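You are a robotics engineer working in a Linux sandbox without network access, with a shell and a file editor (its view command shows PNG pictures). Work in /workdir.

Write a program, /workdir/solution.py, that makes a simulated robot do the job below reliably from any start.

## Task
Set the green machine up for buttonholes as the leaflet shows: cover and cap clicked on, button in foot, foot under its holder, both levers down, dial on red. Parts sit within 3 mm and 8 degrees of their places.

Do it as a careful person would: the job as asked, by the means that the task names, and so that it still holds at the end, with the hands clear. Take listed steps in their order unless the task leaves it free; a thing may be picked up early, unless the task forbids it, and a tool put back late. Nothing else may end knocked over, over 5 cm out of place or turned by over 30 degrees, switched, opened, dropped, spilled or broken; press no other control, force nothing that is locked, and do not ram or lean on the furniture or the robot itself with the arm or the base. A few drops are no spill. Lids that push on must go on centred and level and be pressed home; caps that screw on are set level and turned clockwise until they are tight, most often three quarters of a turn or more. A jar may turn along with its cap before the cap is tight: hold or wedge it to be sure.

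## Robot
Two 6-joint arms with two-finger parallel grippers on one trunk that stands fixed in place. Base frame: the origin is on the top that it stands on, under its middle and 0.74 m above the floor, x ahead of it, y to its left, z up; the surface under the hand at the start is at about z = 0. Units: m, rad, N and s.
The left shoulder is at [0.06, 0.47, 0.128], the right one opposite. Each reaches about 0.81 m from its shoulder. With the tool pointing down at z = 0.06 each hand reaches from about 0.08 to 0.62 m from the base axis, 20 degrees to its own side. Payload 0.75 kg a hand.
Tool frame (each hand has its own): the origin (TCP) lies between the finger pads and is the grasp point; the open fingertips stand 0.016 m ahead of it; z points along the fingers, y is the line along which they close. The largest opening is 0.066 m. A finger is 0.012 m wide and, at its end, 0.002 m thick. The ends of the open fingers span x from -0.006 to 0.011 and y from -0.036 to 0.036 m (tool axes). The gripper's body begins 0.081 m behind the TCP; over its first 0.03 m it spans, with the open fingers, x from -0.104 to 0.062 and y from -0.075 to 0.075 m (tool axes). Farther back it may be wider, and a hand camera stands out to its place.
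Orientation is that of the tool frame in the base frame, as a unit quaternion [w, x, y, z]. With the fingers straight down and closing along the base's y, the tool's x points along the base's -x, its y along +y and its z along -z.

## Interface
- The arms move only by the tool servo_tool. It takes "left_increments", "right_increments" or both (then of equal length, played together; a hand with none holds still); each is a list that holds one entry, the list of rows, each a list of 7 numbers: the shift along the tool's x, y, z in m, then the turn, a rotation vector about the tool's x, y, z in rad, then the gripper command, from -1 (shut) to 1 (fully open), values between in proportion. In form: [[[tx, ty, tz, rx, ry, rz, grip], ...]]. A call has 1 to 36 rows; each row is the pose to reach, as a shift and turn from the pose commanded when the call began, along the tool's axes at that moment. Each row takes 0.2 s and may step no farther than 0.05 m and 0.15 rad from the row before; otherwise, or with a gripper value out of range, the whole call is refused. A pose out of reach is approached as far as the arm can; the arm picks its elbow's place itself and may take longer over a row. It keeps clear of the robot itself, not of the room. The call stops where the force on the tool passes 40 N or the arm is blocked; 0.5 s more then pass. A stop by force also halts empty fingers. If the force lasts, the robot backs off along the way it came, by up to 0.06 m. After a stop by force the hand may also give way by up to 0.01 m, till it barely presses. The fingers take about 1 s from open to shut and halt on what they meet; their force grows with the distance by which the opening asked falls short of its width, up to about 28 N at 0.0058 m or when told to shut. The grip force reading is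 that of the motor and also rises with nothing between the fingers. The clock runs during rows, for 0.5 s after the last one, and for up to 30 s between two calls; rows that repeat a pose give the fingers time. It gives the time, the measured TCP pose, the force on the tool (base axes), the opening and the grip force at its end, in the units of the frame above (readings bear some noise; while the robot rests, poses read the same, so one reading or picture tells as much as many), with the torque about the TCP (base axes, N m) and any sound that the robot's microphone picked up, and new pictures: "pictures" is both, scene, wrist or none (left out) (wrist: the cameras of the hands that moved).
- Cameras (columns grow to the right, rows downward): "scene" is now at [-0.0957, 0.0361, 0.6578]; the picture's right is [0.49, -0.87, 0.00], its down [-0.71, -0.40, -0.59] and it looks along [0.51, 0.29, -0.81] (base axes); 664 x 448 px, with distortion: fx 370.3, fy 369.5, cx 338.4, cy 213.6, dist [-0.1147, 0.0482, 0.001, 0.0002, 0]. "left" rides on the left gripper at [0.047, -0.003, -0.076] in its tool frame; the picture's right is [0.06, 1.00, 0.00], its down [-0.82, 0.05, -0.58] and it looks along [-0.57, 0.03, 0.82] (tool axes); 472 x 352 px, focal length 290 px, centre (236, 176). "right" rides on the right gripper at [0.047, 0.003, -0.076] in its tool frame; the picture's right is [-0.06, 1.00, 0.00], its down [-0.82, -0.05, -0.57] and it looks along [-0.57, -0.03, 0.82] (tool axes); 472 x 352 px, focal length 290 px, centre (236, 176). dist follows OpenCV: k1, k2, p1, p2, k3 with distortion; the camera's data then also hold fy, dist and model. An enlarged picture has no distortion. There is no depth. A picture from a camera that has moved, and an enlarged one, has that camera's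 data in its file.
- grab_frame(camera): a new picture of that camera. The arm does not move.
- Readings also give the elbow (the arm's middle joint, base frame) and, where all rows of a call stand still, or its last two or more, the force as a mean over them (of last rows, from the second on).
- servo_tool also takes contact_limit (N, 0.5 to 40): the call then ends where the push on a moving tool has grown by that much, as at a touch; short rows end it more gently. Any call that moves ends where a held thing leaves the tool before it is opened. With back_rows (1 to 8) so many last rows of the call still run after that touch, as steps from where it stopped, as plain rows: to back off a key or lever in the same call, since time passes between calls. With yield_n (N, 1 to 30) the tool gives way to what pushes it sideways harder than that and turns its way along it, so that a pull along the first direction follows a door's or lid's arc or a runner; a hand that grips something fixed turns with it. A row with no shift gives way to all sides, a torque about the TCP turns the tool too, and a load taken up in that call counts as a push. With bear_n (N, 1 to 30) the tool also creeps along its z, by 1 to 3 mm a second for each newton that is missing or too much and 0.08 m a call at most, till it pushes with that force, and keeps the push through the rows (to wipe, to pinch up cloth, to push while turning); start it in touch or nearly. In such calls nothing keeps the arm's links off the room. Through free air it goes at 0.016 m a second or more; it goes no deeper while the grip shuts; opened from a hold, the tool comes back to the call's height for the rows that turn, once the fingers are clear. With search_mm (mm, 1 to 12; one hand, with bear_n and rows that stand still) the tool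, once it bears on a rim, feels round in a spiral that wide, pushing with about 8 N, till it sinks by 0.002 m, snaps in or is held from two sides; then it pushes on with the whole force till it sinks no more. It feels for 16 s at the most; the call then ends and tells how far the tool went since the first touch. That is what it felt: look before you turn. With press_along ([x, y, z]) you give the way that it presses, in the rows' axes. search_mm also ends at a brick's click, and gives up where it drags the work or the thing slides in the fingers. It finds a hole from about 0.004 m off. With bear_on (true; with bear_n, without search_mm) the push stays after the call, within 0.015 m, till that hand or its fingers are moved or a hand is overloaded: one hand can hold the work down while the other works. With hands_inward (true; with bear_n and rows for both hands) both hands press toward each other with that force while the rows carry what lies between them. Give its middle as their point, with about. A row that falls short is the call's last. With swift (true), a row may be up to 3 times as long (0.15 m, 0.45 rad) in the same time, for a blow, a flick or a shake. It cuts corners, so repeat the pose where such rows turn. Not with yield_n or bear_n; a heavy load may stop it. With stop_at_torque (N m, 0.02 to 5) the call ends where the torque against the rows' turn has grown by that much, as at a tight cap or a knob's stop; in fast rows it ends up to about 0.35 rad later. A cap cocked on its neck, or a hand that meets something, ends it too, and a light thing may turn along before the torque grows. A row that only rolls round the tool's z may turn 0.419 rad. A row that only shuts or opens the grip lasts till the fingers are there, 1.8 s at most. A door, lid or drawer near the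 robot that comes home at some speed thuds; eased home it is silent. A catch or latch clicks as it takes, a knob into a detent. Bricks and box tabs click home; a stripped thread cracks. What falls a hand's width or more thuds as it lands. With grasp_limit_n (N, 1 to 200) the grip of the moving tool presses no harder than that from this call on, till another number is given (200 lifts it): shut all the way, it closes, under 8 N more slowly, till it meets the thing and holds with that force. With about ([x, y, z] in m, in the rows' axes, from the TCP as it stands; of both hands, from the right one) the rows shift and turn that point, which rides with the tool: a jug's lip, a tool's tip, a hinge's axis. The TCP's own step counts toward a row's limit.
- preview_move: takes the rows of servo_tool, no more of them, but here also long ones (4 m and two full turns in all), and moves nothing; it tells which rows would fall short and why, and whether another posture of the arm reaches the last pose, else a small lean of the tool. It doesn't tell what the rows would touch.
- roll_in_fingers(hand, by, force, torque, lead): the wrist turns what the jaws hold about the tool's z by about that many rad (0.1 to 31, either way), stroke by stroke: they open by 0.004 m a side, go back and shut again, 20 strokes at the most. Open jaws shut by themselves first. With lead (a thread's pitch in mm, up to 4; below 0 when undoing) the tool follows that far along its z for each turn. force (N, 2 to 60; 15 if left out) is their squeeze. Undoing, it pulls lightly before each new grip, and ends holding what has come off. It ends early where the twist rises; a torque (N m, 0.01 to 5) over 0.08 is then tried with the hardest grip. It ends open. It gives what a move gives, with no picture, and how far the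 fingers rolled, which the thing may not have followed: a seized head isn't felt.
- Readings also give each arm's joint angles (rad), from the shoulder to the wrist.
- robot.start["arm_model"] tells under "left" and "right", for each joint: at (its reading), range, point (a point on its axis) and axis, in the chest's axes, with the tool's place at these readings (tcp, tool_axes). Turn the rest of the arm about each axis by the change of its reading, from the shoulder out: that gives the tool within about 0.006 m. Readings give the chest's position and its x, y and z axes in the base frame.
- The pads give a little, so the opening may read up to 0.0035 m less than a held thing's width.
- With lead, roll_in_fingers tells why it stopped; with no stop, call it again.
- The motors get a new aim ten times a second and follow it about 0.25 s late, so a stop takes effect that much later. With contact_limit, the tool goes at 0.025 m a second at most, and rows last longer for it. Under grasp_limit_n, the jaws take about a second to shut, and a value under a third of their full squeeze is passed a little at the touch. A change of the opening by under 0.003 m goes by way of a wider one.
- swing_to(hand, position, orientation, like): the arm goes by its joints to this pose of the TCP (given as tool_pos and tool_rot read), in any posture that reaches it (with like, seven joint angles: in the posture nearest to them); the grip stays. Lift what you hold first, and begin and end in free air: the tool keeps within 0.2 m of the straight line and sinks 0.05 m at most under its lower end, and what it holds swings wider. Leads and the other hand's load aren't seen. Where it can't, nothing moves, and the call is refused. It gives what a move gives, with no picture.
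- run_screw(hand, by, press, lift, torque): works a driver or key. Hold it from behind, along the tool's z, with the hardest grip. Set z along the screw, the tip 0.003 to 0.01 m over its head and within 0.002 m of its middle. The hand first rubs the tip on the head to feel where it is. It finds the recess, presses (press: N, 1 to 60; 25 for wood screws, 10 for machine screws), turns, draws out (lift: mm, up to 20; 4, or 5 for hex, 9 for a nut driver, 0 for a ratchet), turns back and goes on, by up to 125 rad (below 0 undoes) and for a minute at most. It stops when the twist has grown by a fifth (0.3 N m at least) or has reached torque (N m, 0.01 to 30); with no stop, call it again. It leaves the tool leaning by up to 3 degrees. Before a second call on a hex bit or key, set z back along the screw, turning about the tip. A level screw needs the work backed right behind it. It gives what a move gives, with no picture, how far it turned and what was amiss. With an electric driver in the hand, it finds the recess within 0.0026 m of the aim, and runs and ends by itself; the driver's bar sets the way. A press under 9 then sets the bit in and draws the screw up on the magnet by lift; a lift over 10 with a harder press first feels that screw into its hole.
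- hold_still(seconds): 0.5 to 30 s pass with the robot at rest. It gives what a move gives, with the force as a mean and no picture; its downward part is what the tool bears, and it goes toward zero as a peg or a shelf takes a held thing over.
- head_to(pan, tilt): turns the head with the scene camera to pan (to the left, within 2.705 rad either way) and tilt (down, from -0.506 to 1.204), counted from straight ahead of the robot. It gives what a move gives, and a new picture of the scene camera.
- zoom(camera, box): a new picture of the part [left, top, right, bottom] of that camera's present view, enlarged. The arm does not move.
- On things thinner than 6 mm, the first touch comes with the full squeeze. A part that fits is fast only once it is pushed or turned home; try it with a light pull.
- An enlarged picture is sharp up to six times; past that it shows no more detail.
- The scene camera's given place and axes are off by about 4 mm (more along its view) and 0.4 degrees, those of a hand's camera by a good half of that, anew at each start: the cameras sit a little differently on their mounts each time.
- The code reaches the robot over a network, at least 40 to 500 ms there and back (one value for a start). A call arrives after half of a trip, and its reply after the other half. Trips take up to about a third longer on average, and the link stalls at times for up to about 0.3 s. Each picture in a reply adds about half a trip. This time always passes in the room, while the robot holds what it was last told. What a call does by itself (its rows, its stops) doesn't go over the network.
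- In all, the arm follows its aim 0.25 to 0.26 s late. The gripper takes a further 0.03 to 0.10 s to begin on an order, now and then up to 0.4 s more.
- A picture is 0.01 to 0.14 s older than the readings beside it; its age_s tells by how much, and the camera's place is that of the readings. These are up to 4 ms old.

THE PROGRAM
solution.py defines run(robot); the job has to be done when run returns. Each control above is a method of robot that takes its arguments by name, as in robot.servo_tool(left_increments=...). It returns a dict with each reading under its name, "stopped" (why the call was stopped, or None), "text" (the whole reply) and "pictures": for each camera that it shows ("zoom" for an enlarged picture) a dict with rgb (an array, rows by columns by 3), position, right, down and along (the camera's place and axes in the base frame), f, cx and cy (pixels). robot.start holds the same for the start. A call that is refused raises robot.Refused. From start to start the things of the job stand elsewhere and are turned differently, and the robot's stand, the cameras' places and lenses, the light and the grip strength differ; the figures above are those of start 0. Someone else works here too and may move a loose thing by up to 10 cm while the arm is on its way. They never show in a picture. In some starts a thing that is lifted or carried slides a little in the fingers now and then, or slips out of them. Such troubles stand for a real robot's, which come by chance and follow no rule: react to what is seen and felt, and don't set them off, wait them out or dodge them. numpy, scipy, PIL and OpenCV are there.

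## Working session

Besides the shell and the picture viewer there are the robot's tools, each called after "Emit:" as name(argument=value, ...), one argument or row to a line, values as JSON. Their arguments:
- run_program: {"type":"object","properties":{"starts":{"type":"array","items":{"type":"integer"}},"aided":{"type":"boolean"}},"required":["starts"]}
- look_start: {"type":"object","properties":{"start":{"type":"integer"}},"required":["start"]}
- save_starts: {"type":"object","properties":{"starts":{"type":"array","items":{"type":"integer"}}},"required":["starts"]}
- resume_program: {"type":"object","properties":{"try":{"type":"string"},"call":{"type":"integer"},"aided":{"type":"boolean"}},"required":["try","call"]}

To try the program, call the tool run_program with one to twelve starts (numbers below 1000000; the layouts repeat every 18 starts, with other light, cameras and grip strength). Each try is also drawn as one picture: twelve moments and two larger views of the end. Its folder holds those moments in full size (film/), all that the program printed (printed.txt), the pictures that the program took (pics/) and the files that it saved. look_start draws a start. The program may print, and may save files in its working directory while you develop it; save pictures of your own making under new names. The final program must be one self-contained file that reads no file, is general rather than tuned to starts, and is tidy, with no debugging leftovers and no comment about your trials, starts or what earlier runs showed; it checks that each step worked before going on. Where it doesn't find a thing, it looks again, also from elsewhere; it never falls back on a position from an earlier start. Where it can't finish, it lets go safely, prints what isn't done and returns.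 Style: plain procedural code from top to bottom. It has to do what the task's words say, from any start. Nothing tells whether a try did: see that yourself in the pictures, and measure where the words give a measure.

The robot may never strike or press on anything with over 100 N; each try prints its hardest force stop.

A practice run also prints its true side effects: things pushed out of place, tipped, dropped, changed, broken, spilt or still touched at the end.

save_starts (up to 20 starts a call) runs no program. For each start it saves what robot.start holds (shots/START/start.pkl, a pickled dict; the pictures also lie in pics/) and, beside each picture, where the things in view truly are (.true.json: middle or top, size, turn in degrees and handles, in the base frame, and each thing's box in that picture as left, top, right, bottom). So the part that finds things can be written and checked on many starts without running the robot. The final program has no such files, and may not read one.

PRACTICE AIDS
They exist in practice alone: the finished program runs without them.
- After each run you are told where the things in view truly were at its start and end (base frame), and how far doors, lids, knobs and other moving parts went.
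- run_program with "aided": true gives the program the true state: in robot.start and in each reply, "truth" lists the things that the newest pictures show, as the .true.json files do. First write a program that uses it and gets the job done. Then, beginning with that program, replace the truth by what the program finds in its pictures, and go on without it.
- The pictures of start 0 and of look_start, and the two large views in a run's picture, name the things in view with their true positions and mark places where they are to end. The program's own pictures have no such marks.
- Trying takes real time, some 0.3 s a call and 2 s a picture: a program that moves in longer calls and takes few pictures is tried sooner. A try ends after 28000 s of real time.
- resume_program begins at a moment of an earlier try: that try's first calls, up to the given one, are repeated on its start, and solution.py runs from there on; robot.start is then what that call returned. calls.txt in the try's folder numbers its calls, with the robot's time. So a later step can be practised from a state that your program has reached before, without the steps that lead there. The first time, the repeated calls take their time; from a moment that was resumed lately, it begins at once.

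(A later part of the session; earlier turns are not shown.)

```bash
cd /workdir; cat src/f_survey.py src/g_bulk.py
```

```text
# ---------------------------------------------------------------- finding things anywhere in a picture

PARTS = ['cam', 'bobbin', 'reel', 'button', 'felt', 'foot', 'basket', 'spindle', 'cap', 'cover']
LEVEL = {'felt': 14 * MM, 'button': 14 * MM}
SYMMETRY = {'bobbin': 6, 'button': 4, 'spindle': 0, 'felt': 0, 'reel': 0, 'cap': 0}
SURE = {'foot': 0.62, 'spindle': 0.62, 'cover': 0.62, 'cap': 0.57, 'felt': 0.55, 'basket': 0.52}
SCAN_TURNS = {'cam': 18, 'bobbin': 2, 'foot': 90, 'cover': 48}
PATCHES = {'basket': (around(8, 14.7, 14), (-0.6, -0.17, 0.28)), 'bobbin': (around(6, 6.73, 12, 30), (-0.5, 0.5, 0.12)),
           'cover': ([(-16.2, y, 11) for y in (-9, -3, 3, 9)], (-0.3, -0.18, 0.3)),
           'cam': (around(12, 17.7, 10), (-0.3, 0.13, -0.62)), 'spindle': (around(8, 9, 20.6), (0.33, -0.15, 0.21)),
           'felt': (around(8, 9, 4), (-0.73, 0.42, 0.35)), 'reel': (around(8, 9, 54), (-0.45, 0.55, 0.11)),
           'cap': (around(8, 11.5, 2.8), (0.28, -0.14, 0.2)), 'button': (around(8, 6, 4.5), (-0.4, -0.3, 0.6)),
           'foot': ([(x, y, z) for x, z in ((-57, 9), (24, 2.9), (49, 2.9)) for y in (-4, 4)], (0.1, -0.2, 0.31))}


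def level_freedoms(T, shift, turn):
    return freedoms(T[:3, 3], (shift, shift, 0), (0, 0, turn))


def lens(view):
    return np.array([[view['f'], 0, view['centre'][0]], [0, view['f'], view['centre'][1]], [0, 0, 1]])


def stitched(wide, tiles):
    """One large view out of enlarged parts of a view."""
    f = tiles[0]['f']
    rims = np.vstack([(np.array([(0, 0), t['rgb'].shape[1::-1]]) - t['centre']) * f / t['f'] for t in tiles])
    centre, size = -rims.min(0), np.ptp(rims, axis=0).astype(int)
    rgb = np.zeros((size[1], size[0], 3), np.uint8)
    for view in [wide] + tiles[::-1]:
        change = lens({'f': f, 'centre': centre}) @ np.linalg.inv(lens(view))
        cv2.warpAffine(view['rgb'], change[:2], size, rgb, cv2.INTER_CUBIC, cv2.BORDER_TRANSPARENT)
    return make_view({'rgb': rgb, 'f': f, 'cx': centre[0] + 0.5, 'cy': centre[1] + 0.5}, wide['camera'])


def corners(shape):
    """The corner points of each of a shape's solids."""
    ring = np.array(around(12, 1, 0))
    return ([np.array(np.meshgrid(*b.T)).reshape(3, -1).T for b in shape['boxes']]
            + [np.vstack([ring * r + (x, y, z) for z in heights]) for x, y, r, *heights in shape['drums']] + shape.get('hulls', []))


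def covered(view, things, grow=3):
    """The pixels that these things (pairs of shape and pose) take up."""
    mask = np.zeros(view['rgb'].shape[:2], np.uint8)
    for shape, T in things:
        for points in corners(shape):
            points = apply(T, points)
            if apply(inv(view['camera']), points)[:, 2].min() > 0.005:
                cv2.fillConvexPoly(mask, cv2.convexHull(np.round(project(view, points)).astype(np.int32)), 1)
    return cv2.dilate(mask, np.ones((2 * grow + 1,) * 2, np.uint8))


def cropped(view, shape, T, margin):
    """The part of the view round a thing."""
    pixels = project(view, apply(T, shape['edges'][:, :3]))
    size = view['rgb'].shape[1::-1]
    low = np.clip(pixels.min(0) - margin, 0, np.subtract(size, 8)).astype(int)
    high = np.clip(pixels.max(0) + margin, low + 8, size).astype(int)
    part = np.s_[low[1]:high[1], low[0]:high[0]]
    return {**view, 'rgb': view['rgb'][part], 'log': view['log'][part], 'centre': view['centre'] - low, 'cache': {},
            'mask': None if view['mask'] is None else view['mask'][part]}


def shown(view, shape, T):
    """The share of the model's outline that lies in plain sight."""
    whole = outline({**view, 'screens': [], 'mask': None, 'f': 0.1, 'centre': np.array([4, 4.0])}, shape, T, 0)[0]
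    return len(outline(view, shape, T)[0]) / max(len(whole), 1)


def colour_map(view, name):
    """How well each pixel's colour fits the part's, measured against the table's."""
    pixels = project(view, np.mgrid[0:0.5:0.015, -0.15:0.52:0.015, 0:1].reshape(3, -1).T)
    pixels = np.round(pixels[in_sight(view, pixels)]).astype(int)
    table = np.median(view['log'][pixels[:, 1], pixels[:, 0]] if len(pixels) else view['log'][::9, ::9].reshape(-1, 3), 0)
    red, green, blue = cv2.split(cv2.GaussianBlur(view['log'], (0, 0), 0.8) - table)
    off = sum(((c - wanted) / tolerance) ** 2 for c, wanted, tolerance in
              zip((green, red - green, blue - green), PATCHES[name][1], (0.7, 0.28, 0.28)))
    return np.exp(-0.5 * off ** 2)


def patch_pixels(view, name, T):
    points = np.array(PATCHES[name][0]) * MM
    pixels = project(view, apply(T, points[~hidden(SHAPES[name], points, apply(inv(T), view['camera'][:3, 3]))]))
    return pixels[in_sight(view, pixels)]


def scan(view, name, colours, allowed):
    """Upright poses at which the part's outline and colour show in the view, with their scores."""
    level, count = LEVEL.get(name, 0.0), SCAN_TURNS.get(name, 1)
    cells = np.round(np.array(view['rgb'].shape[1::-1]) / 170).astype(int)
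    size = view['rgb'].shape[1::-1] / cells
    colours = np.pad(cv2.dilate(colours, np.ones((3, 3)))[::2, ::2], RIM + 1)
    finds = []
    for middle in (np.array(list(np.ndindex(*cells))) + 0.5) * size:
        if not allowed(on_level(view, middle + size * (np.array(list(np.ndindex(5, 5))) - 2) / 4, level)).any():
            continue
        for turn in np.arange(count) * 2 * np.pi / max(SYMMETRY.get(name, 1), 1) / count:
            T = pose(on_level(view, middle, level), Z * turn)
            scores = shift_scores(view, SHAPES[name], T, size.max() / 2 + 4, 2)
            n = len(scores)
            spots = np.round(patch_pixels(view, name, T) / 2).astype(int) + RIM + 1 - n // 2
            scores *= 0.2 + sum(colours[v:v + n, u:u + n] for u, v in spots) / max(len(spots), 1)
            if scores.max() < 0.02:
                break
            for _ in range(2):
                _, score, _, (u, v) = cv2.minMaxLoc(scores)
                finds.append((score, pose(on_level(view, middle + (np.array([u, v]) - n // 2) * 2, level), Z * turn)))
                cv2.circle(scores, (u, v), 8, 0, -1)
    return [find for find in sorted(finds, key=lambda find: -find[0]) if allowed(find[1][None, :3, 3])[0]]


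def best_turn(view, shape, T, count):
    """The pose turned about its upright axis to where it fits best."""
    tries = [T @ pose(turn=Z * a) for a in np.arange(count) * 2 * np.pi / count]
    tries.sort(key=lambda turn: -shift_scores(view, shape, turn, 1, 1).max())
    return max((refine([view], shape, turn, level_freedoms(turn, 0.001, 0.06), None, (3, 2, 2))[:2] for turn in tries[:5]),
               key=lambda find: find[1])


def on_table(places):
    return ((places[:, :2] > (-0.03, -0.2)) & (places[:, :2] < (0.62, 0.6))).all(1)


def seek(view, name, things, allowed=on_table):
    """Where a loose part stands, wherever that is in the view, and how well it fits."""
    shape, colours = SHAPES[name], colour_map(view, name)
    others = {other: T for other, T in things.items() if other != name}

    def free(places):
        ok = allowed(places)
        for other, T in others.items():
            if other in ('machine', 'leaflet', 'reel'):
                ok &= ~hidden(SHAPES[other], apply(inv(T), places + 0.01 * Z), apply(inv(T), view['camera'][:3, 3]))
            if other in PARTS and 'cover' not in (name, other):
                ok &= np.linalg.norm((places - T[:3, 3])[:, :2], axis=1) > 0.017
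        return ok

    best, tried = (None, 0.0), []
    for _, T in scan(view, name, colours, free):
        if len(tried) < 6 and best[1] < 0.66 and sum(np.linalg.norm(T[:3, 3] - place) < 0.01 for place in tried) < 2:
            tried.append(T[:3, 3])
            part = {**cropped(view, shape, T, 30), 'screens': [(SHAPES[other], T) for other, T in others.items()]}
            T, met = fit(part, shape, T, level_freedoms(T, 0.005, 0.08 * (name in SCAN_TURNS)), 10, tries=2)[:2]
            if SYMMETRY.get(name, 1) and met > 0.3:
                T, met = best_turn(part, shape, T, 2 if name in ('foot', 'cover') else 72)
            spots = np.round(patch_pixels(view, name, T)).astype(int)
            if len(spots):
                met *= np.sqrt(min(1, shown(part, shape, T) / 0.7) * np.percentile(colours[spots[:, 1], spots[:, 0]], 60))
                best = max(best, (T, met), key=lambda find: find[1])
    return best


def seek_fixture(view, name, xs, ys):
    """Where the machine or the leaflet stands within these spans; both face the robot."""
    guesses = [pose((x, y, 0), Z * turn * DEG) for x in np.arange(*xs, 0.05) for y in np.arange(*ys, 0.05) for turn in range(-9, 10, 3)]
    guesses = [T for T in guesses if shown(view, SHAPES[name], T) > 0.55]
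    guesses.sort(key=lambda T: -shift_scores(view, SHAPES[name], T, 16, 1).max())
    return max([fit(view, SHAPES[name], T, level_freedoms(T, 0.03, 0.04), 16, tries=2)[:2] for T in guesses[:8]] + [(None, 0.0)],
               key=lambda find: find[1])


# ---------------------------------------------------------------- the robot's bulk
# It is made of balls: rows of centre and radius.

TIP = np.array([3.5, 0, 16]) * MM
WIDEST = 0.066


def finger_section(depth, gap, side):
    """A finger's least and greatest x and y, that many mm from its tip."""
    inner, outer = gap / MM / 2 + 0.098 * depth, gap / MM / 2 + min(2.8 + 0.39 * depth, 23)
    return (-1.3 - 0.36 * min(depth, 50), 8.3 + 0.21 * depth + 0.45 * np.clip(depth - 32, 0, 28)), (side * inner, side * outer)


def fingers(gap):
    """The fingers' edges as the hand's camera sees them, and their hulls."""
    edges, hulls = [], []
    for side in (1, -1):
        ((back, front), (inner, outer)), (x, y) = finger_section(0, gap, side), finger_section(30, gap, side)
        edges += [line((front, outer, 16), (x[1], y[1], -14), -X, ANY, DARK, 2), line((back, inner, 16), (x[0], y[0], -14), side * Y, ANY, DARK, 2),
                  line((back, inner, 16), (front, inner, 16), side * Y, ANY, DARK, 0.8)]
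        hulls.append(np.array([(x, y, 16 - d) for d in (0, 32) for x in finger_section(d, gap, side)[0]
                               for y in finger_section(d, gap, side)[1]] + [(-22, inner + side * 6, -46)]) * MM)
        hulls.append(np.array([(x, inner + side * y, z) for x, z in ((15, -16), (-14, -16), (-22, -50), (31, -44), (28, -62))
                               for y in (-z * 0.098 + 1, 15)]) * MM)
        hulls.append(np.array([(x, inner + side * y, z) for x, z in ((20, -44), (-22, -44), (28, -62)) for y in (15, 60)]) * MM)
    return {**model(edges), 'hulls': hulls}


def box_balls(low, high, radius):
    """Small balls along a box's edges and over its faces."""
    low, high = low + 0.7 * radius, np.maximum(high - 0.7 * radius, low + 0.7 * radius)
    steps = [np.linspace(a, b, int(np.ceil((b - a) / (2.2 * radius))) + 1) for a, b in zip(low, high)]
    points = np.array(np.meshgrid(*steps)).reshape(3, -1).T
    points = points[((points == low) | (points == high)).any(1)]
    return np.column_stack([points, np.full(len(points), radius)])


def finger_balls(gap):
    rows = []
    for side in (1, -1):
        for depth in (1.4, 3.5, 6.5, 10, 14, 19, 25, 32, 40, 50, 62, 74):
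            (back, front), (inner, outer) = finger_section(depth, gap, side)
            radius = abs(outer - inner) / 2
            rows += [(x, (inner + outer) / 2, 16 - depth, radius) for x in np.linspace(back + 0.8 * radius, front - 0.8 * radius, 4)]
    return np.array(rows) * MM


def part_balls(name):
    """Balls that stand for a held part."""
    rows = [box_balls(low, high, np.clip((high - low).min() / 1.4, 1.5 * MM, 3 * MM)) for low, high in SHAPES[name]['boxes']]
    for x, y, radius, low, high in SHAPES[name]['drums']:
        size = min(radius, (high - low) / 2, 4 * MM)
        heights = np.linspace(low + size, high - size, int((high - low) / size / 2) + 1)
        rows.append([(x + a, y + b, z, size) for z in heights for a, b, _ in around(12 if radius > size else 1, radius - size, 0)])
    return np.vstack(rows)


BODY = np.vstack([box_balls(*b, radius * MM) for b, radius in (
    (box((-14, 30), (-75, 75), (-92, -64)), 8), (box((-25, 28), (-30, 30), (-135, -90)), 10), (box((28, 62), (-9, 9), (-111, -76)), 6),
    (box((-108, -55), (-23, 23), (-138, -95)), 7), (box((-55, -25), (-15, 15), (-138, -115)), 8))]
    + [[(0, 0, -z * MM, 0.037) for z in (150, 175, 200)]])


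def moved_balls(T, balls):
    return np.column_stack([apply(T, balls[:, :3]), balls[:, 3:]])


def arm_balls(hand, q):
    """The upper arm and the forearm."""
    frames = links(hand, q)
    shoulder, elbow, wrist = (frames[k][:3, 3] for k in (1, 2, 4))
    points = np.vstack([np.linspace(shoulder, elbow, 7)[2:], np.linspace(elbow, wrist, 10)[1:]])
    return np.column_stack([points, np.r_[np.full(4, 0.055), 0.06, 0.05, 0.05, np.full(7, 0.036)]])


def distances(shape, points):
    """How far each point, given in the shape's frame, lies outside it."""
    out = np.full(len(points), 1.0)
    for low, high in shape['boxes']:
        d = np.maximum(low - points, points - high)
        out = np.minimum(out, np.sqrt((np.maximum(d, 0) ** 2).sum(1)) + np.minimum(d.max(1), 0))
    for x, y, radius, low, high in shape['drums']:
        a, b = np.hypot(points[:, 0] - x, points[:, 1] - y) - radius, np.maximum(low - points[:, 2], points[:, 2] - high)
        out = np.minimum(out, np.hypot(np.maximum(a, 0), np.maximum(b, 0)) + np.minimum(np.maximum(a, b), 0))
    return out


def room_for(balls, obstacles):
    """How far each ball is from the table and from the obstacles (pairs of shape and pose), up to 0.05 m."""
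    room = np.minimum(balls[:, 2] - balls[:, 3], 0.05)
    for shape, T in obstacles:
        if 'bounds' not in shape:
            points = np.vstack(corners(shape))
            shape['bounds'] = points.min(0), points.max(0)
        points = (balls[:, :3] - T[:3, 3]) @ T[:3, :3]
        near = np.maximum(shape['bounds'][0] - points, points - shape['bounds'][1]).max(1) < balls[:, 3] + room
        if near.any():
            room[near] = np.minimum(room[near], distances(shape, points[near]) - balls[near, 3])
    return room


# The robot's own stands; the wall, and the space to the right of the machine, which holds other people's things.
SHAPES['stands'] = model([np.zeros((0, 16))], [box((-150, 0), (435, 505), (0, 70)), box((-150, 0), (-505, -435), (0, 70))],
                         [drum(r, 0, top, (60, y)) for y in (470, -470) for r, top in ((104, 12), (68, 85), (50, 160))]
                         + [drum(48, 0, 45), drum(28, 0, 700)])
SHAPES['others'] = model([np.zeros((0, 16))], [box((-190, 30), (-430, -245), (0, 20)), box((-55, 220), (-670, -280), (0, 110)),
                                               box((165, 500), (-730, -210), (0, 290)), box((390, 500), (-900, 900), (0, 900))])
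```

```bash
cd /workdir; cat src/h_move.py src/i_look.py
```

```text
# ---------------------------------------------------------------- moving the arms
# An arm has three sets of joint angles: the commanded ones ('aim'), those that its motors read ('q'),
# and the true ones, which lie 'off' the read ones by what its camera has found out.

robot = None
arms = {}
things = {}
sounds = []

PLAY = np.array([4, 14, 11, 3, 4, 5]) * 0.001
OFF_DOUBT = np.array([1.0, 1.2, 1.2, 2.0, 2.0, 2.0]) * DEG
MOUNT = {'left': pose(np.array([46.93, -2.88, -75.5]) * MM, np.array([-28.03, -26.43, 83.61]) * DEG),
         'right': pose(np.array([46.92, 2.83, -75.8]) * MM, np.array([-26.85, -28.50, 90.23]) * DEG)}
PARKED = np.array([0, -0.4, 1.5, 0, 1.9, 0])


class Trouble(Exception):
    """A step that did not work."""


def tool_moves(hand, q):
    """How the tool's place and turn change with each joint."""
    twists = joint_twists(hand, q)
    return np.vstack([twists[:3] + np.cross(twists[3:].T, links(hand, q)[-1][:3, 3]).T, twists[3:]])


def take_readings(reply):
    for hand, arm in arms.items():
        if hand + '_joint angles' in reply:
            q = np.delete(reply[hand + '_joint angles'], 2) * MIRROR[hand]
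            T, turn = links(hand, q)[-1], Rotation.from_quat(np.roll(reply[hand + '_tool_rot'], -1)).as_matrix()
            weights = np.repeat([10, 1.3], 3)
            moves = tool_moves(hand, q) * weights[:, None]
            miss = np.r_[reply[hand + '_tool_pos'] - T[:3, 3], turn_of(turn @ T[:3, :3].T)] * weights
            arm['q'] = q + np.linalg.solve(moves.T @ moves + np.eye(6), moves.T @ miss)
            arm['gap'] = reply[hand + '_finger_gap']
    return reply


def sag(hand, q):
    """How far the read angles hang from the commanded ones, apart from friction."""
    return np.array([0, 10, 0, 0, 3, 0]) * 0.001


def true_joints(hand, q=None):
    return (arms[hand]['q'] if q is None else q) + arms[hand]['off']


def tool_pose(hand):
    return links(hand, true_joints(hand))[-1]


def solve(hand, T, spare=0.05):
    """The read angles at which the tool truly has this pose; None if they are out of range."""
    q = joints_for(hand, T)
    if q is not None:
        q = q - (true_joints(hand, q) - q)
        if (q > JOINT_LOW + spare).all() and (q < JOINT_HIGH - spare).all() and q[4] > 0.3 and abs(q[3]) < 2.7:
            return q
    return None


def command(hand, aims, **options):
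    """Sends the commanded angles row by row. Gives why it stopped, or None."""
    arm, reply = arms[hand], {'stopped': None}
    aims = [a + (b - a) * (k + 1) / count for a, b in zip([arm['aim']] + aims, aims)
            for count in [steps_between(hand, a, b, 0.043)] for k in range(count)]
    while len(aims) and not reply['stopped']:
        start, rows = inv(links(hand, arm['aim'])[-1]), []
        for aim in aims[:36]:
            step = start @ links(hand, aim)[-1]
            rows.append([*step[:3, 3].tolist(), *turn_of(step).tolist(), float(arm['grip'])])
            if np.linalg.norm(rows[-1][3:6]) > 2.6:
                break
        reply = take_readings(robot.servo_tool(**{hand + '_increments': [rows]}, **options))
        sounds.append(reply['text'])
        arm['aim'], aims = arm['q'] if reply['stopped'] else aims[len(rows) - 1], aims[len(rows):]
    return reply['stopped']


def follow(hand, path, learn=True, **options):
    """Leads the read angles along a path; each joint's command runs ahead by what its friction holds it back."""
    arm = arms[hand]
    lag = arm['q'] - arm['aim'] - sag(hand, arm['q'])
    turned_at, before, way, aims = arm['q'].copy(), arm['q'], np.zeros(6), []
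    busy = np.abs(np.array(path) - before).max(0) > 0.0003
    for q in path:
        new_way = np.where(busy & (np.abs(q - before) > 1e-6), np.sign(q - before), way)
        turned_at = np.where(new_way != way, before, turned_at)
        new_lag = np.where(new_way > 0, arm['behind'], np.where(new_way < 0, arm['ahead'], lag))
        if not aims and np.abs(new_lag - lag).max() > 0.003:
            aims.append(before - sag(hand, before) - new_lag)
        before, way, lag = q, new_way, new_lag
        aims.append(q - sag(hand, q) - lag)
    stopped = command(hand, aims + aims[-1:], **options)
    if learn and not stopped:
        stuck = (arm['q'] - turned_at) * way < 0.0004
        seen = np.clip(arm['q'] - arm['aim'] - sag(hand, arm['q']) - 0.15 * PLAY * way * stuck, -0.05, 0.05)
        arm['behind'] = np.where(way > 0, seen, np.where(way < 0, np.minimum(arm['behind'], seen - 0.5 * PLAY), arm['behind']))
        arm['ahead'] = np.where(way < 0, seen, np.where(way > 0, np.maximum(arm['ahead'], seen + 0.5 * PLAY), arm['ahead']))
    return stopped


def gap_between(A, B):
    """How far two poses are apart: distance and angle."""
    return np.linalg.norm(A[:3, 3] - B[:3, 3]), np.linalg.norm(turn_of(inv(A) @ B))


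def line_to(hand, T, step, start=None):
    """The read angles along a straight line of the tool; None if a part of it is out of range."""
    start = tool_pose(hand) if start is None else start
    far, angle = gap_between(start, T)
    count, turn = int(max(far / step, angle / (4 * step), 0.01)) + 1, turn_of(T @ inv(start))
    path = [solve(hand, shifted(turned(start, turn * k, start[:3, 3]), (T - start)[:3, 3] * k), 0.02) for k in np.arange(count + 1) / count]
    if any(q is None for q in path) or np.abs(np.diff(path, axis=0)).max() > 0.5:
        return None
    return path[1:]


def glide(hand, T, speed=0.05, **options):
    path = line_to(hand, T, speed * 0.2)
    if path is None:
        raise Trouble('a straight move is out of reach')
    return follow(hand, path, **options)


def settle(hand, T, within=0.0003):
    """Brings the tool to a pose in free air and corrects what the soft joints leave."""
    for _ in range(7):
        far, angle = gap_between(tool_pose(hand), T)
        if far < within and angle < 15 * within:
            break
        if glide(hand, T):
            raise Trouble('the hand met something')


def set_gap(hand, gap, **options):
    arms[hand]['grip'] = float(np.clip(2 * gap / WIDEST - 1, -1, 1))
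    command(hand, [arms[hand]['aim']], **options)


# ---------------------------------------------------------------- finding a free way

def hand_balls(hand, gap=None):
    arm = arms[hand]
    rows = [BODY, finger_balls(arm['gap'] if gap is None else gap)]
    return np.vstack(rows + ([moved_balls(arm['hold'], part_balls(arm['load']))] if arm['load'] else []))


def obstacles(but=()):
    held = [arm['load'] for arm in arms.values()]
    return [(SHAPES[name], T) for name, T in things.items() if name not in but and name not in held]


def off_segment(points, a, b):
    share = np.clip((points - a) @ (b - a) / ((b - a) @ (b - a)), 0, 1)
    return np.linalg.norm(points - a - np.outer(share, b - a), axis=1)


def room_at(hand, q, balls, around_it):
    """How far each ball of the hand, and last the arm as a whole, is from anything else."""
    frames = links(hand, true_joints(hand, q))
    shoulder, elbow, wrist = (frames[k][:3, 3] for k in (1, 2, 4))
    balls = moved_balls(frames[-1], balls)
    arm = arm_balls(hand, true_joints(hand, q))
    room = room_for(np.vstack([balls, arm[3:]]), around_it)
    body = balls[balls[:, 3] < 0.03]
    own = min((off_segment(body[:, :3], shoulder, elbow) - body[:, 3]).min() - 0.03,
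              (off_segment(body[:, :3], elbow, wrist + 0.2 * (elbow - wrist)) - body[:, 3]).min() - 0.02)
    return np.r_[room[:len(balls)], min(room[len(balls):].min(), own)]


def steps_between(hand, a, b, step):
    middle = links(hand, (a + b) / 2)[-1]
    far, angle = np.add(gap_between(links(hand, a)[-1], middle), gap_between(middle, links(hand, b)[-1]))
    return int(max(far / step, angle / (3.3 * step), np.abs(b - a).max() / (4 * step))) + 1


def route(hand, goal, margin=0.022):
    """Waypoints of joint angles that lead to the goal clear of everything."""
    start, balls, around_it = arms[hand]['q'], hand_balls(hand), obstacles()
    ends = [(links(hand, q)[-1], room_at(hand, q, balls, around_it).min()) for q in (start, goal)]

    def free(a, b):
        count = steps_between(hand, a, b, 0.015)
        for k in sorted(range(1, count + 1), key=lambda k: -(k & -k)):
            q = a + (b - a) * k / count
            T = links(hand, q)[-1]
            need = min([margin] + [room - 0.002 + 0.12 * np.dot(gap_between(T, end), (1, 0.15)) for end, room in ends])
            if room_at(hand, q, balls, around_it).min() < need:
                return False
        return True

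    if free(start, goal):
        return [goal]
    for lift in (0.03, 0.06, 0.1, 0.15, 0.2):
        top = max(T[2, 3] for T, _ in ends) + lift - 0.03
        over = [solve(hand, shifted(links(hand, true_joints(hand, q))[-1], Z * max(0.01, top - T[2, 3]))) for q, (T, _) in zip((start, goal), ends)]
        way = [q for q in over if q is not None and min(np.abs(q - start).max(), np.abs(q - goal).max()) < 1.5] + [goal]
        if len(way) > 1 and all(free(a, b) for a, b in zip([start] + way, way)):
            return way
    chance, trees = np.random.default_rng(len(sounds)), [[[start]], [[goal]]]
    low, high = np.minimum(start, goal), np.maximum(start, goal)
    for k in range(1500):
        wide = 0.3 + k / 600
        q = chance.uniform(np.maximum(low - wide, np.maximum(JOINT_LOW + 0.05, [-9, -9, -9, -2.7, 0.3, -9])), np.minimum(high + wide, JOINT_HIGH - 0.05))
        mine, other = (min(tree, key=lambda way: np.abs(way[-1] - q).sum()) for tree in (trees[k % 2], trees[1 - k % 2]))
        q = mine[-1] + (q - mine[-1]) * min(1, chance.choice([0.15, 0.4, 1.0]) / np.abs(q - mine[-1]).max())
        if free(mine[-1], q):
            trees[k % 2].append(mine + [q])
            if free(q, other[-1]):
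                way = (mine + [q] + other[::-1])[::-1 if k % 2 else 1]
                short = [start]
                while len(way) > 1:
                    way = way[next((i for i in range(len(way) - 1, 1, -1) if free(way[0], way[i])), 1):]
                    short.append(way[0])
                return short[1:]
    raise Trouble('no free way for the %s arm' % hand)


def travel(hand, goal):
    """Moves the arm through free air to these read angles."""
    step = 0.028 if arms[hand]['load'] else 0.036
    way = [arms[hand]['q']] + route(hand, goal)
    marks = np.cumsum([0] + [steps_between(hand, a, b, step) for a, b in zip(way, way[1:])])
    shares = np.r_[0.4, np.arange(1.1, marks[-1] - 1.2), marks[-1] - 0.7, marks[-1] - 0.2, marks[-1]] if marks[-1] > 2 else np.arange(1, 4) * marks[-1] / 3
    if follow(hand, list(np.array([np.interp(shares, marks, angles) for angles in np.transpose(way)]).T)):
        raise Trouble('the %s arm met something on its way' % hand)
    if np.abs(arms[hand]['q'] - goal).max() > 0.08:
        raise Trouble('the %s arm fell short of its goal' % hand)


def go(hand, T):
    """Moves the tool through free air to a pose, once the other arm is out of the way."""
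    other, goal = OTHER[hand], solve(hand, T, 0.02)
    if goal is None:
        raise Trouble('a pose is out of reach')
    if abs(tool_pose(other)[1, 3]) < 0.3 or abs(links(other, arms[other]['q'])[4][1, 3]) < 0.3:
        travel(other, PARKED)
    travel(hand, goal)


# ---------------------------------------------------------------- looking

def hand_view(hand, picture=None):
    """A picture of the hand's camera, with the fingers masked."""
    arm = arms[hand]
    picture = picture or take_readings(robot.grab_frame(camera=hand))['pictures'][hand]
    view = make_view(picture, tool_pose(hand) @ arm['mount'])
    view['mask'] = covered(view, [(fingers(arm['gap']), tool_pose(hand))])
    view['screens'] = obstacles(('stands', 'others'))
    if arm['load']:
        view['screens'].append((SHAPES[arm['load']], tool_pose(hand) @ arm['hold']))
    return view


def start_up(given):
    """Takes the first readings and finds how each hand's camera sits, from the fingers that it sees."""
    global robot
    robot = given
    things.clear()
    things['stands'] = np.eye(4)
    for hand in OTHER:
        arms[hand] = {'off': np.zeros(6), 'doubt': np.diag(OFF_DOUBT ** 2), 'behind': -PLAY, 'ahead': PLAY, 'load': None}
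    take_readings(robot.start)
    for hand, arm in arms.items():
        arm.update(aim=arm['q'], seen_at=arm['q'], grip=min(1.0, 2 * arm['gap'] / WIDEST - 1), mount=MOUNT[hand])
        view = make_view(robot.start['pictures'].get(hand) or robot.grab_frame(camera=hand)['pictures'][hand], MOUNT[hand])
        T, met = fit(view, fingers(arm['gap']), np.eye(4), freedoms(MOUNT[hand][:3, 3], 0.002, 0.004), 14)[:2]
        if met > 0.6:
            arm['mount'] = inv(T) @ MOUNT[hand]


def sight(hand, view, name, own, least=0.45, shape=None):
    """Fits a thing that may be off by its own freedoms. If it shows, both its pose and the arm's true angles are put right."""
    arm, shape, T = arms[hand], shape or SHAPES[name], things[name]
    since = np.abs(arm['q'] - arm['seen_at']).max()
    root = np.linalg.cholesky(arm['doubt'] + np.diag((OFF_DOUBT * (0.03 + 0.45 * min(since, 1.0))) ** 2))
    free = np.hstack([-joint_twists(hand, true_joints(hand)) @ root, own])
    middle = outline(view, shape, T)[0]
    if len(middle) < 10:
        return 0.0
    reach = np.clip(2.7 * np.linalg.norm(pixel_motion(view, middle.mean(0, keepdims=True), free)[0], 2), 8, 110)
    found, met, x, doubt = fit(view, shape, T, free, reach, spread(view, shape, T, free), 4)
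    if met >= least:
        seen = inv(view['camera']) @ found
        arm.update(off=arm['off'] + root @ x[:6], doubt=root @ doubt[:6, :6] @ root.T, seen_at=arm['q'])
        view['camera'] = tool_pose(hand) @ arm['mount']
        things[name] = displaced(T, own @ x[6:])
        nudge(hand, things[name] @ inv(seen) @ inv(arm['mount']))
        view['camera'] = tool_pose(hand) @ arm['mount']
    return met


def nudge(hand, T):
    """Takes this for the tool's true pose."""
    arm = arms[hand]
    for _ in range(2):
        now = tool_pose(hand)
        miss = np.r_[(T - now)[:3, 3], turn_of(T @ inv(now))]
        arm['off'] = arm['off'] + np.linalg.solve(tool_moves(hand, true_joints(hand)), miss)


def scene_view(pan=0.45, tilt=0.98):
    picture = take_readings(robot.head_to(pan=pan, tilt=tilt))['pictures']['scene']
    return make_view(picture, camera_of(picture))


def enlarged(wide, place, f=1150):
    """The part of the scene camera's view round a place, enlarged."""
    size = np.array(wide['rgb'].shape[1::-1])
    part = np.round(size * wide['f'] / f)
    low = np.clip(project(wide, place) - part / 2, 0, size - part).astype(int)
    picture = robot.zoom(camera='scene', box=[*low.tolist(), *(low + part).astype(int).tolist()])['pictures']['zoom']
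    return make_view(picture, camera_of(picture))


def table_view(wide, more=()):
    return stitched(wide, [enlarged(wide, (x, y, 0)) for x, y in ((0.12, 0.1), (0.14, 0.38), (0.38, 0.14), (0.38, 0.42))] + list(more))


def find_fixtures():
    """Finds the machine and the leaflet. Gives a sharp view of the table."""
    for pan, tilt in ((0.45, 0.98), (0.3, 0.85), (0.6, 0.8)):
        wide = scene_view(pan, tilt)
        machine, met = seek_fixture(wide, 'machine', (0.2, 0.46), (-0.1, 0.21))
        if met > 0.45:
            break
    else:
        raise Trouble('the machine was not found')
    view = table_view(wide, [enlarged(wide, apply(machine, (0.06, -0.075, 0.15)), 950)])
    things['machine'] = fit(cropped(view, SHAPES['machine'], machine, 30), SHAPES['machine'], machine, level_freedoms(machine, 0.004, 0.02), 16)[0]
    things['others'] = things['machine']
    wide.update(mask=covered(wide, [(SHAPES['machine'], things['machine'])], 2), cache={})
    leaflet, met = seek_fixture(wide, 'leaflet', (0.45, 0.71), (0.1, 0.46))
    if met > 0.45:
        things['leaflet'] = leaflet
    return view


def find_parts(view, names):
    for name in [name for name in PARTS if name in names]:
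        T, met = seek(view, name, {other: T for other, T in things.items() if other not in ('stands', 'others')})
        if met > SURE.get(name, 0.47):
            things[name] = T
    if 'rest' not in things and 'felt' in things and 'button' in things:
        x, y, _ = (things['felt'] - things['button'])[:3, 3]
        things['rest'] = pose(things['felt'][:3, 3] * (1, 1, 0), Z * np.arctan2(-x, y))
```

```bash
cd /workdir; cat dev/base3.py dev/t.py dev/fake.py dev/dv.py dev/tiles.py dev/an6.py dev/an5.py; python dev/tr.py | head -40; ls runs
```

```text
import pickle, time
np.set_printoptions(suppress=True, precision=3, linewidth=170)
LOG = []
_command = command
def command(hand, aims, **options):
    q0 = arms[hand]['q']
    r = _command(hand, aims, **options)
    LOG.append(dict(kind='cmd', hand=hand, q0=q0, aims=np.array(aims), q=arms[hand]['q'], stopped=r, gap=arms[hand]['gap'], text=sounds[-1], options=options))
    return r
_hand_view = hand_view
def hand_view(hand, picture=None):
    reply = take_readings(robot.grab_frame(camera=hand))
    picture = reply['pictures'][hand]
    ok, jpg = cv2.imencode('.png', picture['rgb'])
    LOG.append(dict(kind='pic', hand=hand, png=jpg, pic={k: v for k, v in picture.items() if k != 'rgb'}, arm={k: v for k, v in arms[hand].items()}, things=dict(things), truth=reply.get('truth'), t=reply.get('t')))
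    return _hand_view(hand, picture)
def show(T): return f"{(T[:3,3]*1000).round(1)} {np.degrees(turn_of(T)).round(1)}"
def done(): pickle.dump(LOG, open('log.pkl', 'wb'))
def fine(hand,T,rate):
    arm=arms[hand]; now=tool_pose(hand)
    miss=np.r_[(T-now)[:3,3],turn_of(T@inv(now))]
    w=np.array([5,5,0.5,0.1,0.1,0.15])*1000
    J=tool_moves(hand,true_joints(hand))*w[:,None]
    cost=np.array([0.6,30,30,0.15,0.15,0.15])*1000
    dq=np.linalg.solve(J.T@J+np.diag(cost**2),J.T@(miss*w))
    way=np.sign(dq)*(np.abs(dq)>0.0005)
    lag=arm['q']-arm['aim']-sag(hand,arm['q'])
    new=np.where(way>0,np.minimum(arm['behind'],lag),np.where(way<0,np.maximum(arm['ahead'],lag),lag))
    d=dq*abs(way)+lag-new
    n=int(np.abs(d).max()/rate)+1; q0=arm['q']
    command(hand,[arm['aim']+d*k/n for k in list(range(1,n+1))+[n]])
    seen=arm['q']-arm['aim']-sag(hand,arm['q']); stuck=(arm['q']-q0)*way<0.0004
    seen=seen-0.2*PLAY*way*stuck
    arm['behind']=np.where(way>0,0.4*arm['behind']+0.6*seen,arm['behind']); arm['ahead']=np.where(way<0,0.4*arm['ahead']+0.6*seen,arm['ahead'])
    return dq,arm['q']-q0
def run(given):
  try:
    start_up(given); hand='left'; arm=arms[hand]
    things['machine']=pose([.3038,.0321,0]); rng=np.random.default_rng(0)
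    for T0 in (pose([0.24,0.04,0.17],tool_axes(np.pi,-35*DEG)),pose([0.25,0.3,0.14],tool_axes(0.5,0))):
        go(hand,T0)
        for rate in (0.0012,0.003,0.1):
            for k in range(4):
                T=shifted(T0,rng.uniform(-.008,.008,3)); glide(hand,T); out=[]
                for i in range(6):
                    out.append(np.linalg.norm((tool_pose(hand)-T)[:2,3])*1000)
                    if out[-1]<0.15: break
                    fine(hand,T,rate)
                command(hand,[arm['aim']]*8)
                print(rate,' '.join(f'{x:.2f}' for x in out),'end',((tool_pose(hand)-T)[:3,3]*1000).round(1),f'{gap_between(tool_pose(hand),T)[1]*1000:.0f}')
  finally: done()
# dry run with a kinematic stand-in robot, to catch plain errors
import pickle,sys,numpy as np,time
ns={}; exec(compile(open('/workdir/solution.py').read(),'solution.py','exec'),ns); globals().update({k:v for k,v in ns.items() if not k.startswith('__')})
class Fake:
    class Refused(Exception): pass
    def __init__(s,n):
        s.start=pickle.load(open(f'/workdir/shots/{n}/start.pkl','rb')); s.r=dict(s.start); s.e=pickle.load(open(f'/workdir/runs/009_start{n}/log.pkl','rb'))[0]; s.k=0; s.rows=0
        s.T={h:links(h,np.delete(s.r[h+'_joint angles'],2)*MIRROR[h])[-1] for h in OTHER}
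    def head_to(s,**k): s.k=0; return {**s.r,'pictures':{'scene':s.e['pics'][0]}}
    def zoom(s,**k): s.k+=1; return {'pictures':{'zoom':s.e['pics'][[5,1,2,3,4][(s.k-1)%5]]}}
    def grab_frame(s,camera): return s.r
    def servo_tool(s,**k):
        for h in OTHER:
            if h+'_increments' in k:
                rows=k[h+'_increments'][0]; assert 1<=len(rows)<=36; P=np.eye(4); s.rows+=len(rows)+2.5
                for r in rows:
                    Q=pose(r[:3],r[3:6]); d,a=gap_between(P,Q); assert d<=.05 and a<=.15,(d,a); P=Q
                s.T[h]=s.T[h]@P; q=joints_for(h,s.T[h]); s.r[h+'_joint angles']=np.insert(q*MIRROR[h],2,0); s.r[h+'_tool_pos']=s.T[h][:3,3]; s.r[h+'_finger_gap']=(rows[-1][6]+1)*.033
        return s.r
f=Fake(int(sys.argv[1])); t=time.time(); ns['done']=lambda:0; run(f); print('cpu',time.time()-t,'robot s',f.rows*.2)
import sys,glob,os,pickle,json; sys.path.insert(0,'/workdir/dev')
from io_ import load
from PIL import Image
import numpy as np
np.set_printoptions(suppress=True,precision=3,linewidth=160)
for f in sorted(glob.glob('/workdir/src/[a-y]_*.py')): exec(compile(open(f).read(),f,'exec'))
def overlay(view,items,k=2,crop=None):
    im=cv2.resize(view['rgb'],None,fx=k,fy=k,interpolation=cv2.INTER_CUBIC)
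    for (shape,T),col in zip(items,[(255,0,255),(0,255,255),(255,255,0),(0,255,0)]*9):
        _,px,n,t=outline(view,shape,T)
        for p in px: cv2.circle(im,tuple(np.round(((p+.5)*k-.5)*16).astype(int).tolist()),16,col,-1,cv2.LINE_AA,4)
    return im
def sheet(ims,cols,out='/workdir/pics/m.png'):
    W=max(i.shape[1] for i in ims);H=max(i.shape[0] for i in ims); cols=min(cols,len(ims))
    M=np.zeros((H*((len(ims)+cols-1)//cols),W*cols,3),np.uint8)
    for k,i in enumerate(ims): M[H*(k//cols):H*(k//cols)+i.shape[0],W*(k%cols):W*(k%cols)+i.shape[1]]=i
    Image.fromarray(M).save(out)
def lview(f):
    p=load(f); return make_view(p,camera_of(p))
def show(T): return f"{(T[:3,3]*1000).round(2)} {np.degrees(turn_of(T)).round(2)}"
def ortho(v,ax,val,r0,r1,k=8,T=np.eye(4),grid=10):
    """plane axis=val (mm); horizontal range r0 of the first other axis, vertical r1 (upwards)"""
    o=[i for i in range(3) if i!=ax]
    a=np.arange(r0[0],r0[1],np.sign(r0[1]-r0[0])/k); b=np.arange(r1[1],r1[0],-np.sign(r1[1]-r1[0])/k)
    P=np.zeros((len(b),len(a),3)); P[...,ax]=val; P[...,o[0]]=a[None]; P[...,o[1]]=b[:,None]
    px=project(v,apply(T,P/1000)).astype(np.float32)
    im=cv2.remap(v['rgb'],px[...,0],px[...,1],cv2.INTER_CUBIC)
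    im=np.clip(im*(170/np.percentile(im,90)),0,255).astype(np.uint8); g=im.copy()
    for t in range(-1000,1000,grid):
        if min(r0)<t<max(r0): c=int(abs(t-r0[0])*k); cv2.line(g,(c,0),(c,9999),(0,0,255)); cv2.putText(im,str(t),(c+1,12),0,.4,(255,255,0));cv2.putText(g,str(t),(c+1,12),0,.4,(255,255,0))
        if min(r1)<t<max(r1): c=int(abs(r1[1]-t)*k); cv2.line(g,(0,c),(9999,c),(0,0,255)); cv2.putText(im,str(t),(1,c-1),0,.4,(255,255,0));cv2.putText(g,str(t),(1,c-1),0,.4,(255,255,0))
    return cv2.addWeighted(im,.65,g,.35,0)
from calib import *
NAMES={'basket':'black bobbin basket','bobbin':'plastic bobbin','cover':'smoked well cover','cam':'yellow buttonhole cam','spindle':'long spool spindle','felt':'red felt washer','reel':'silk reel','cap':'reel cap','foot':'grey sliding foot','button':'coat button','rest':'small parts rest','leaflet':'buttonhole leaflet'}
def true_pose(n,T):
    t=T.get(NAMES[n])
    if t is None: return None
    P=pose([*t['centre'][:2],t['foot_top_z'][0]],Z*(t['yaw']+90)*DEG)
    return P@pose({'basket':[0,0.0025,0],'foot':[0,-0.0022,0]}.get(n,[0,0,0]))
STARTS=[0,1,2,3,5,6,7,8,12,15,16,17]
def data(s):
    e=pickle.load(open(f'/workdir/runs/009_start{s}/log.pkl','rb'))[0]
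    return [make_view(p,camera_of(p)) for p in e['pics'][1:]],e['truth']
if __name__=='__main__':
  out={}
  for s in STARTS:
    vs,T=data(s); E=[]; B=[]
    for n in SHAPES:
        P=true_pose(n,T)
        if P is not None:
            E.append((n,P))
    c=vs[0]['camera']; fr=freedoms(c[:3,3],0.005,0.008)
    # all parts as one model, self-occlusion resolved for this camera
    rows=[]
    for n,P in E:
        sh=SHAPES[n]; eye=apply(inv(P),c[:3,3]); e=sh['edges']; keep=(e[:,15]!=0)|~hidden(sh,e[:,:3].copy(),eye)
        rows.append(moved(e[keep],P))
    M=model(rows)
    F,m,_=max((fit(v,M,np.eye(4),fr,25) for v in vs[:4]),key=lambda f:f[1])
    F,m,left=refine(vs[:4],M,F,fr,None,(8,6,4,3,2,2,2))
    print(s,round(m,2),show(inv(F)@c@inv(pose(turn=c[:3,:3]))),(c[:3,3]*1000).round(1),' '.join(f"{n}:{refine(vs[:4],SHAPES[n],F@P,freedoms(P[:3,3],(.001,.001,0),0))[1]:.2f}" for n,P in E))
    out[s]=inv(F)@c
  pickle.dump(out,open('scenecams.pkl','wb'))
def mosaic(s):
    e=pickle.load(open(f'/workdir/runs/009_start{s}/log.pkl','rb'))[0]
    vs=[make_view(p,camera_of(p)) for p in e['pics']]
    return vs[0],stitched(vs[0],vs[1:]),e['truth']
def machine_true(s):
    off={4:(.05,.05),5:(.05,.05),10:(.05,.05),16:(.05,0)}.get(s,(0,0))
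    return pose([.3038+off[0],.0321+off[1],0])
from an5 import *
from scipy.optimize import least_squares
def pics(run):
    for e in pickle.load(open(f'../runs/{run}/log.pkl','rb')):
        if e['kind']=='pic':
            e['pic']['rgb']=cv2.imdecode(e['png'],1); yield e
if __name__=='__main__':
  run='010_start13'; M=pose([.3038,.0321,0]); D={'left':[],'right':[]}; ims=[]
  for e in pics(run):
    h=e['hand']; a=e['arm']; T=links(h,a['q']+a['off'])[-1]; Me=e['things']['machine']
    v=make_view(e['pic'],T@a['mount']); v['mask']=covered(v,[(fingers(a['gap']),T)])
    free=freedoms(T[:3,3]-0.1*T[:3,2],0.005,0.025)
    F,m,x,C=fit(v,SHAPES['machine'],Me,free,70,spread(v,SHAPES['machine'],Me,free),6)
    F,m,x,C=refine([v],SHAPES['machine'],F,free*2,None,(3,2,2))
    ims.append(overlay(v,[(SHAPES['machine'],F)],1))
    if m>0.7: D[h].append((a['q'],M@inv(F)@T,np.sqrt(np.diag(C))*np.repeat([10,50*57.3/1000],3),a['q']-a['aim']))
  sheet(ims[:8]+ims[14:22],4)
  for h in D:
    def res(p,grav):
        out=[]
        for q,T,s,lag in D[h]:
            t=torques(h,q); t=t[0]+0.6*t[1]+0.8*t[2]
            P=links(h,q+p[:6]+grav*p[6:12]*t)[-1]@pose(p[12:15],p[15:18]); out.append(np.r_[(P-T)[:3,3]*1000,turn_of(P@inv(T))*200])
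        return np.r_[np.ravel(out),p[6:12]*3,p[12:15]*1000,p[15:18]*200]
    for grav in (0,1):
        r=least_squares(res,np.zeros(18),args=(grav,),x_scale=0.01); R=r.fun[:-12].reshape(-1,6)
        print(h,len(R),'off',np.degrees(r.x[:6]).round(2),'g',np.degrees(r.x[6:12]).round(1),'tool',(r.x[12:15]*1000).round(1),np.degrees(r.x[15:]).round(2),'rms mm',R[:,:3].std(0).round(2),'deg',(R[:,3:].std(0)/200*57.3).round(2))
    print(np.median([d[2] for d in D[h]],0))
from dv import *
def torques(h,q):
    F=links(h,q); tw=joint_twists(h,q); out=[]
    pts=[(apply(F[-1],[-0.012,0,-0.11]),6),((F[2][:3,3]+F[4][:3,3])/2,3),((F[1][:3,3]+F[2][:3,3])/2,2)]
    for p,n in pts:
        v=-(tw[:3]+np.cross(tw[3:].T,p).T)[2]; v[n:]=0; out.append(v)
    return np.array(out)
if __name__=='__main__':
  for run in sys.argv[1:]:
    L=[e for e in pickle.load(open(f'../runs/{run}/log.pkl','rb')) if e['kind']=='cmd' and not e['stopped']]
    for h in ('left','right'):
      for j in range(6):
        A=[];b=[]
        for e in L:
            if e['hand']!=h: continue
            d=e['q'][j]-e['q0'][j]; a=e['aims'][:,j]
            if abs(d)>0.004 and (len(a)<6 or np.sign(a[-1]-a[-5])==np.sign(d)):
                t=torques(h,e['q']); t=t[0,j]+0.6*t[1,j]+0.8*t[2,j]
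                A.append([1,t,np.sign(d),np.sign(d)*abs(t)]); b.append((e['q']-e['aims'][-1])[j]*1000)
        if len(b)<8: continue
        A=np.array(A);b=np.array(b); x=np.linalg.solve(A.T@A+np.diag([0,.002,0,.002]),A.T@b)
        print(run,h,j+1,len(b),x.round(1),'res',(A@x-b).std().round(1),'t',A[:,1].min().round(2),A[:,1].max().round(2))
0 bask(70,141,-51) bobb(296,265,-115) cove(366,203,107) cam(256,112,8) spin(238,234,-90) reel(350,494,147) cap(171,206,119) foot(218,332,111) rest(363,360,9) leaf(577,299,-1) []
1 bask(193,361,-92) bobb(310,367,8) cove(258,126,19) cam(302,254,133) spin(180,309,11) reel(373,181,123) cap(122,206,-89) foot(155,71,-99) rest(410,329,9) leaf(559,307,-1) []
2 bask(120,209,161) bobb(240,442,78) cove(232,231,-68) cam(232,363,136) spin(383,414,176) reel(307,212,-67) cap(311,266,-168) foot(243,82,-76) rest(376,283,-3) leaf(571,312,0) []
3 bask(241,406,32) bobb(148,307,-104) cove(142,197,-33) cam(257,253,86) spin(156,217,99) reel(238,325,132) cap(240,166,-172) foot(213,93,-161) rest(375,340,3) leaf(533,247,4) []
4 bask(351,389,-176) bobb(208,95,102) cove(80,176,104) cam(421,472,-55) spin(201,527,94) reel(338,496,3) cap(162,249,35) foot(301,239,119) rest(448,299,-10) leaf(621,362,0) []
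5 bask(221,449,120) bobb(396,292,87) cove(92,79,56) cam(451,206,-147) spin(156,309,35) reel(244,326,-123) cap(98,312,-1) foot(319,230,94) rest(396,410,-9) leaflet:- []
6 bask(155,236,99) bobb(489,465,164) cove(104,158,113) cam(142,-8,175) spin(79,225,31) reel(197,341,-27) cap(33,298,-73) foot(260,185,1) rest(348,307,18) leaf(543,193,6) []
7 bask(254,312,-89) bobb(306,263,12) cove(153,300,168) cam(383,157,-172) spin(426,471,28) reel(153,47,24) cap(438,246,-8) foot(231,144,117) rest(382,317,0) leaf(576,294,-1) []
8 bask(331,191,-3) bobb(286,357,-63) cove(281,280,174) cam(251,474,100) spin(203,274,-156) reel(395,129,-47) cap(165,342,89) foot(213,114,18) rest(365,320,-6) leaf(560,292,3) []
9 bask(228,374,-177) bobb(154,172,-99) cove(68,303,3) cam(383,462,-77) spin(166,52,65) reel(242,59,25) cap(227,192,103) foot(233,124,179) rest(370,306,-13) leaf(555,259,-6) []
10 bask(305,224,-48) bobb(250,334,162) cove(100,188,82) cam(204,469,166) spin(353,486,161) reel(422,495,143) cap(330,303,171) foot(259,66,46) rest(460,355,15) leaf(628,349,1) []
11 bask(199,386,-133) bobb(203,252,-83) cove(363,463,82) cam(310,392,0) spin(255,403,97) reel(163,323,105) cap(371,176,-74) foot(231,158,-166) rest(391,318,3) leaf(554,208,4) []
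12 bask(410,481,154) bobb(224,252,58) cove(133,195,36) cam(214,422,12) spin(139,201,45) reel(442,288,174) cap(216,126,-169) foot(196,314,173) rest(382,296,4) leaf(571,312,0) []
13 bask(173,315,130) bobb(284,388,171) cove(363,161,101) cam(44,322,122) spin(335,472,-67) reel(237,321,-176) cap(185,211,-11) foot(203,114,-179) rest(373,333,10) leaf(554,278,0) []
14 bask(229,181,-129) bobb(62,262,142) cove(121,101,168) cam(220,333,25) spin(289,226,114) reel(251,454,-90) cap(33,349,50) foot(366,161,-180) rest(414,344,1) leaf(556,297,1) []
15 bask(78,281,34) bobb(175,271,-63) cove(267,456,23) cam(371,464,50) spindle:- reel(65,344,-159) cap(161,92,65) foot(247,210,-3) rest(382,299,17) leaf(583,304,0) []
16 bask(245,124,160) bobb(348,215,44) cove(156,190,7) cam(80,190,87) spin(281,392,67) reel(199,46,174) cap(183,-18,98) foot(184,437,82) rest(432,317,0) leaf(600,285,-8) []
17 bask(70,343,109) bobb(411,426,177) cove(163,178,92) cam(276,394,55) spin(154,83,90) reel(264,268,-6) cap(382,475,-64) foot(342,165,167) rest(381,303,9) leaflet:- []
002_start0
003_start0
004_start1
005_start5
005_start6
006_start0
006_start13
007_start0
007_start13
008_start15
008_start4
009_start0
009_start1
009_start12
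009_start15
009_start16
009_start17
009_start2
009_start3
009_start5
009_start6
009_start7
009_start8
010_start0
010_start13
010_start16
010_start5
011_start13
012_start13
013_start13
014_start13
```

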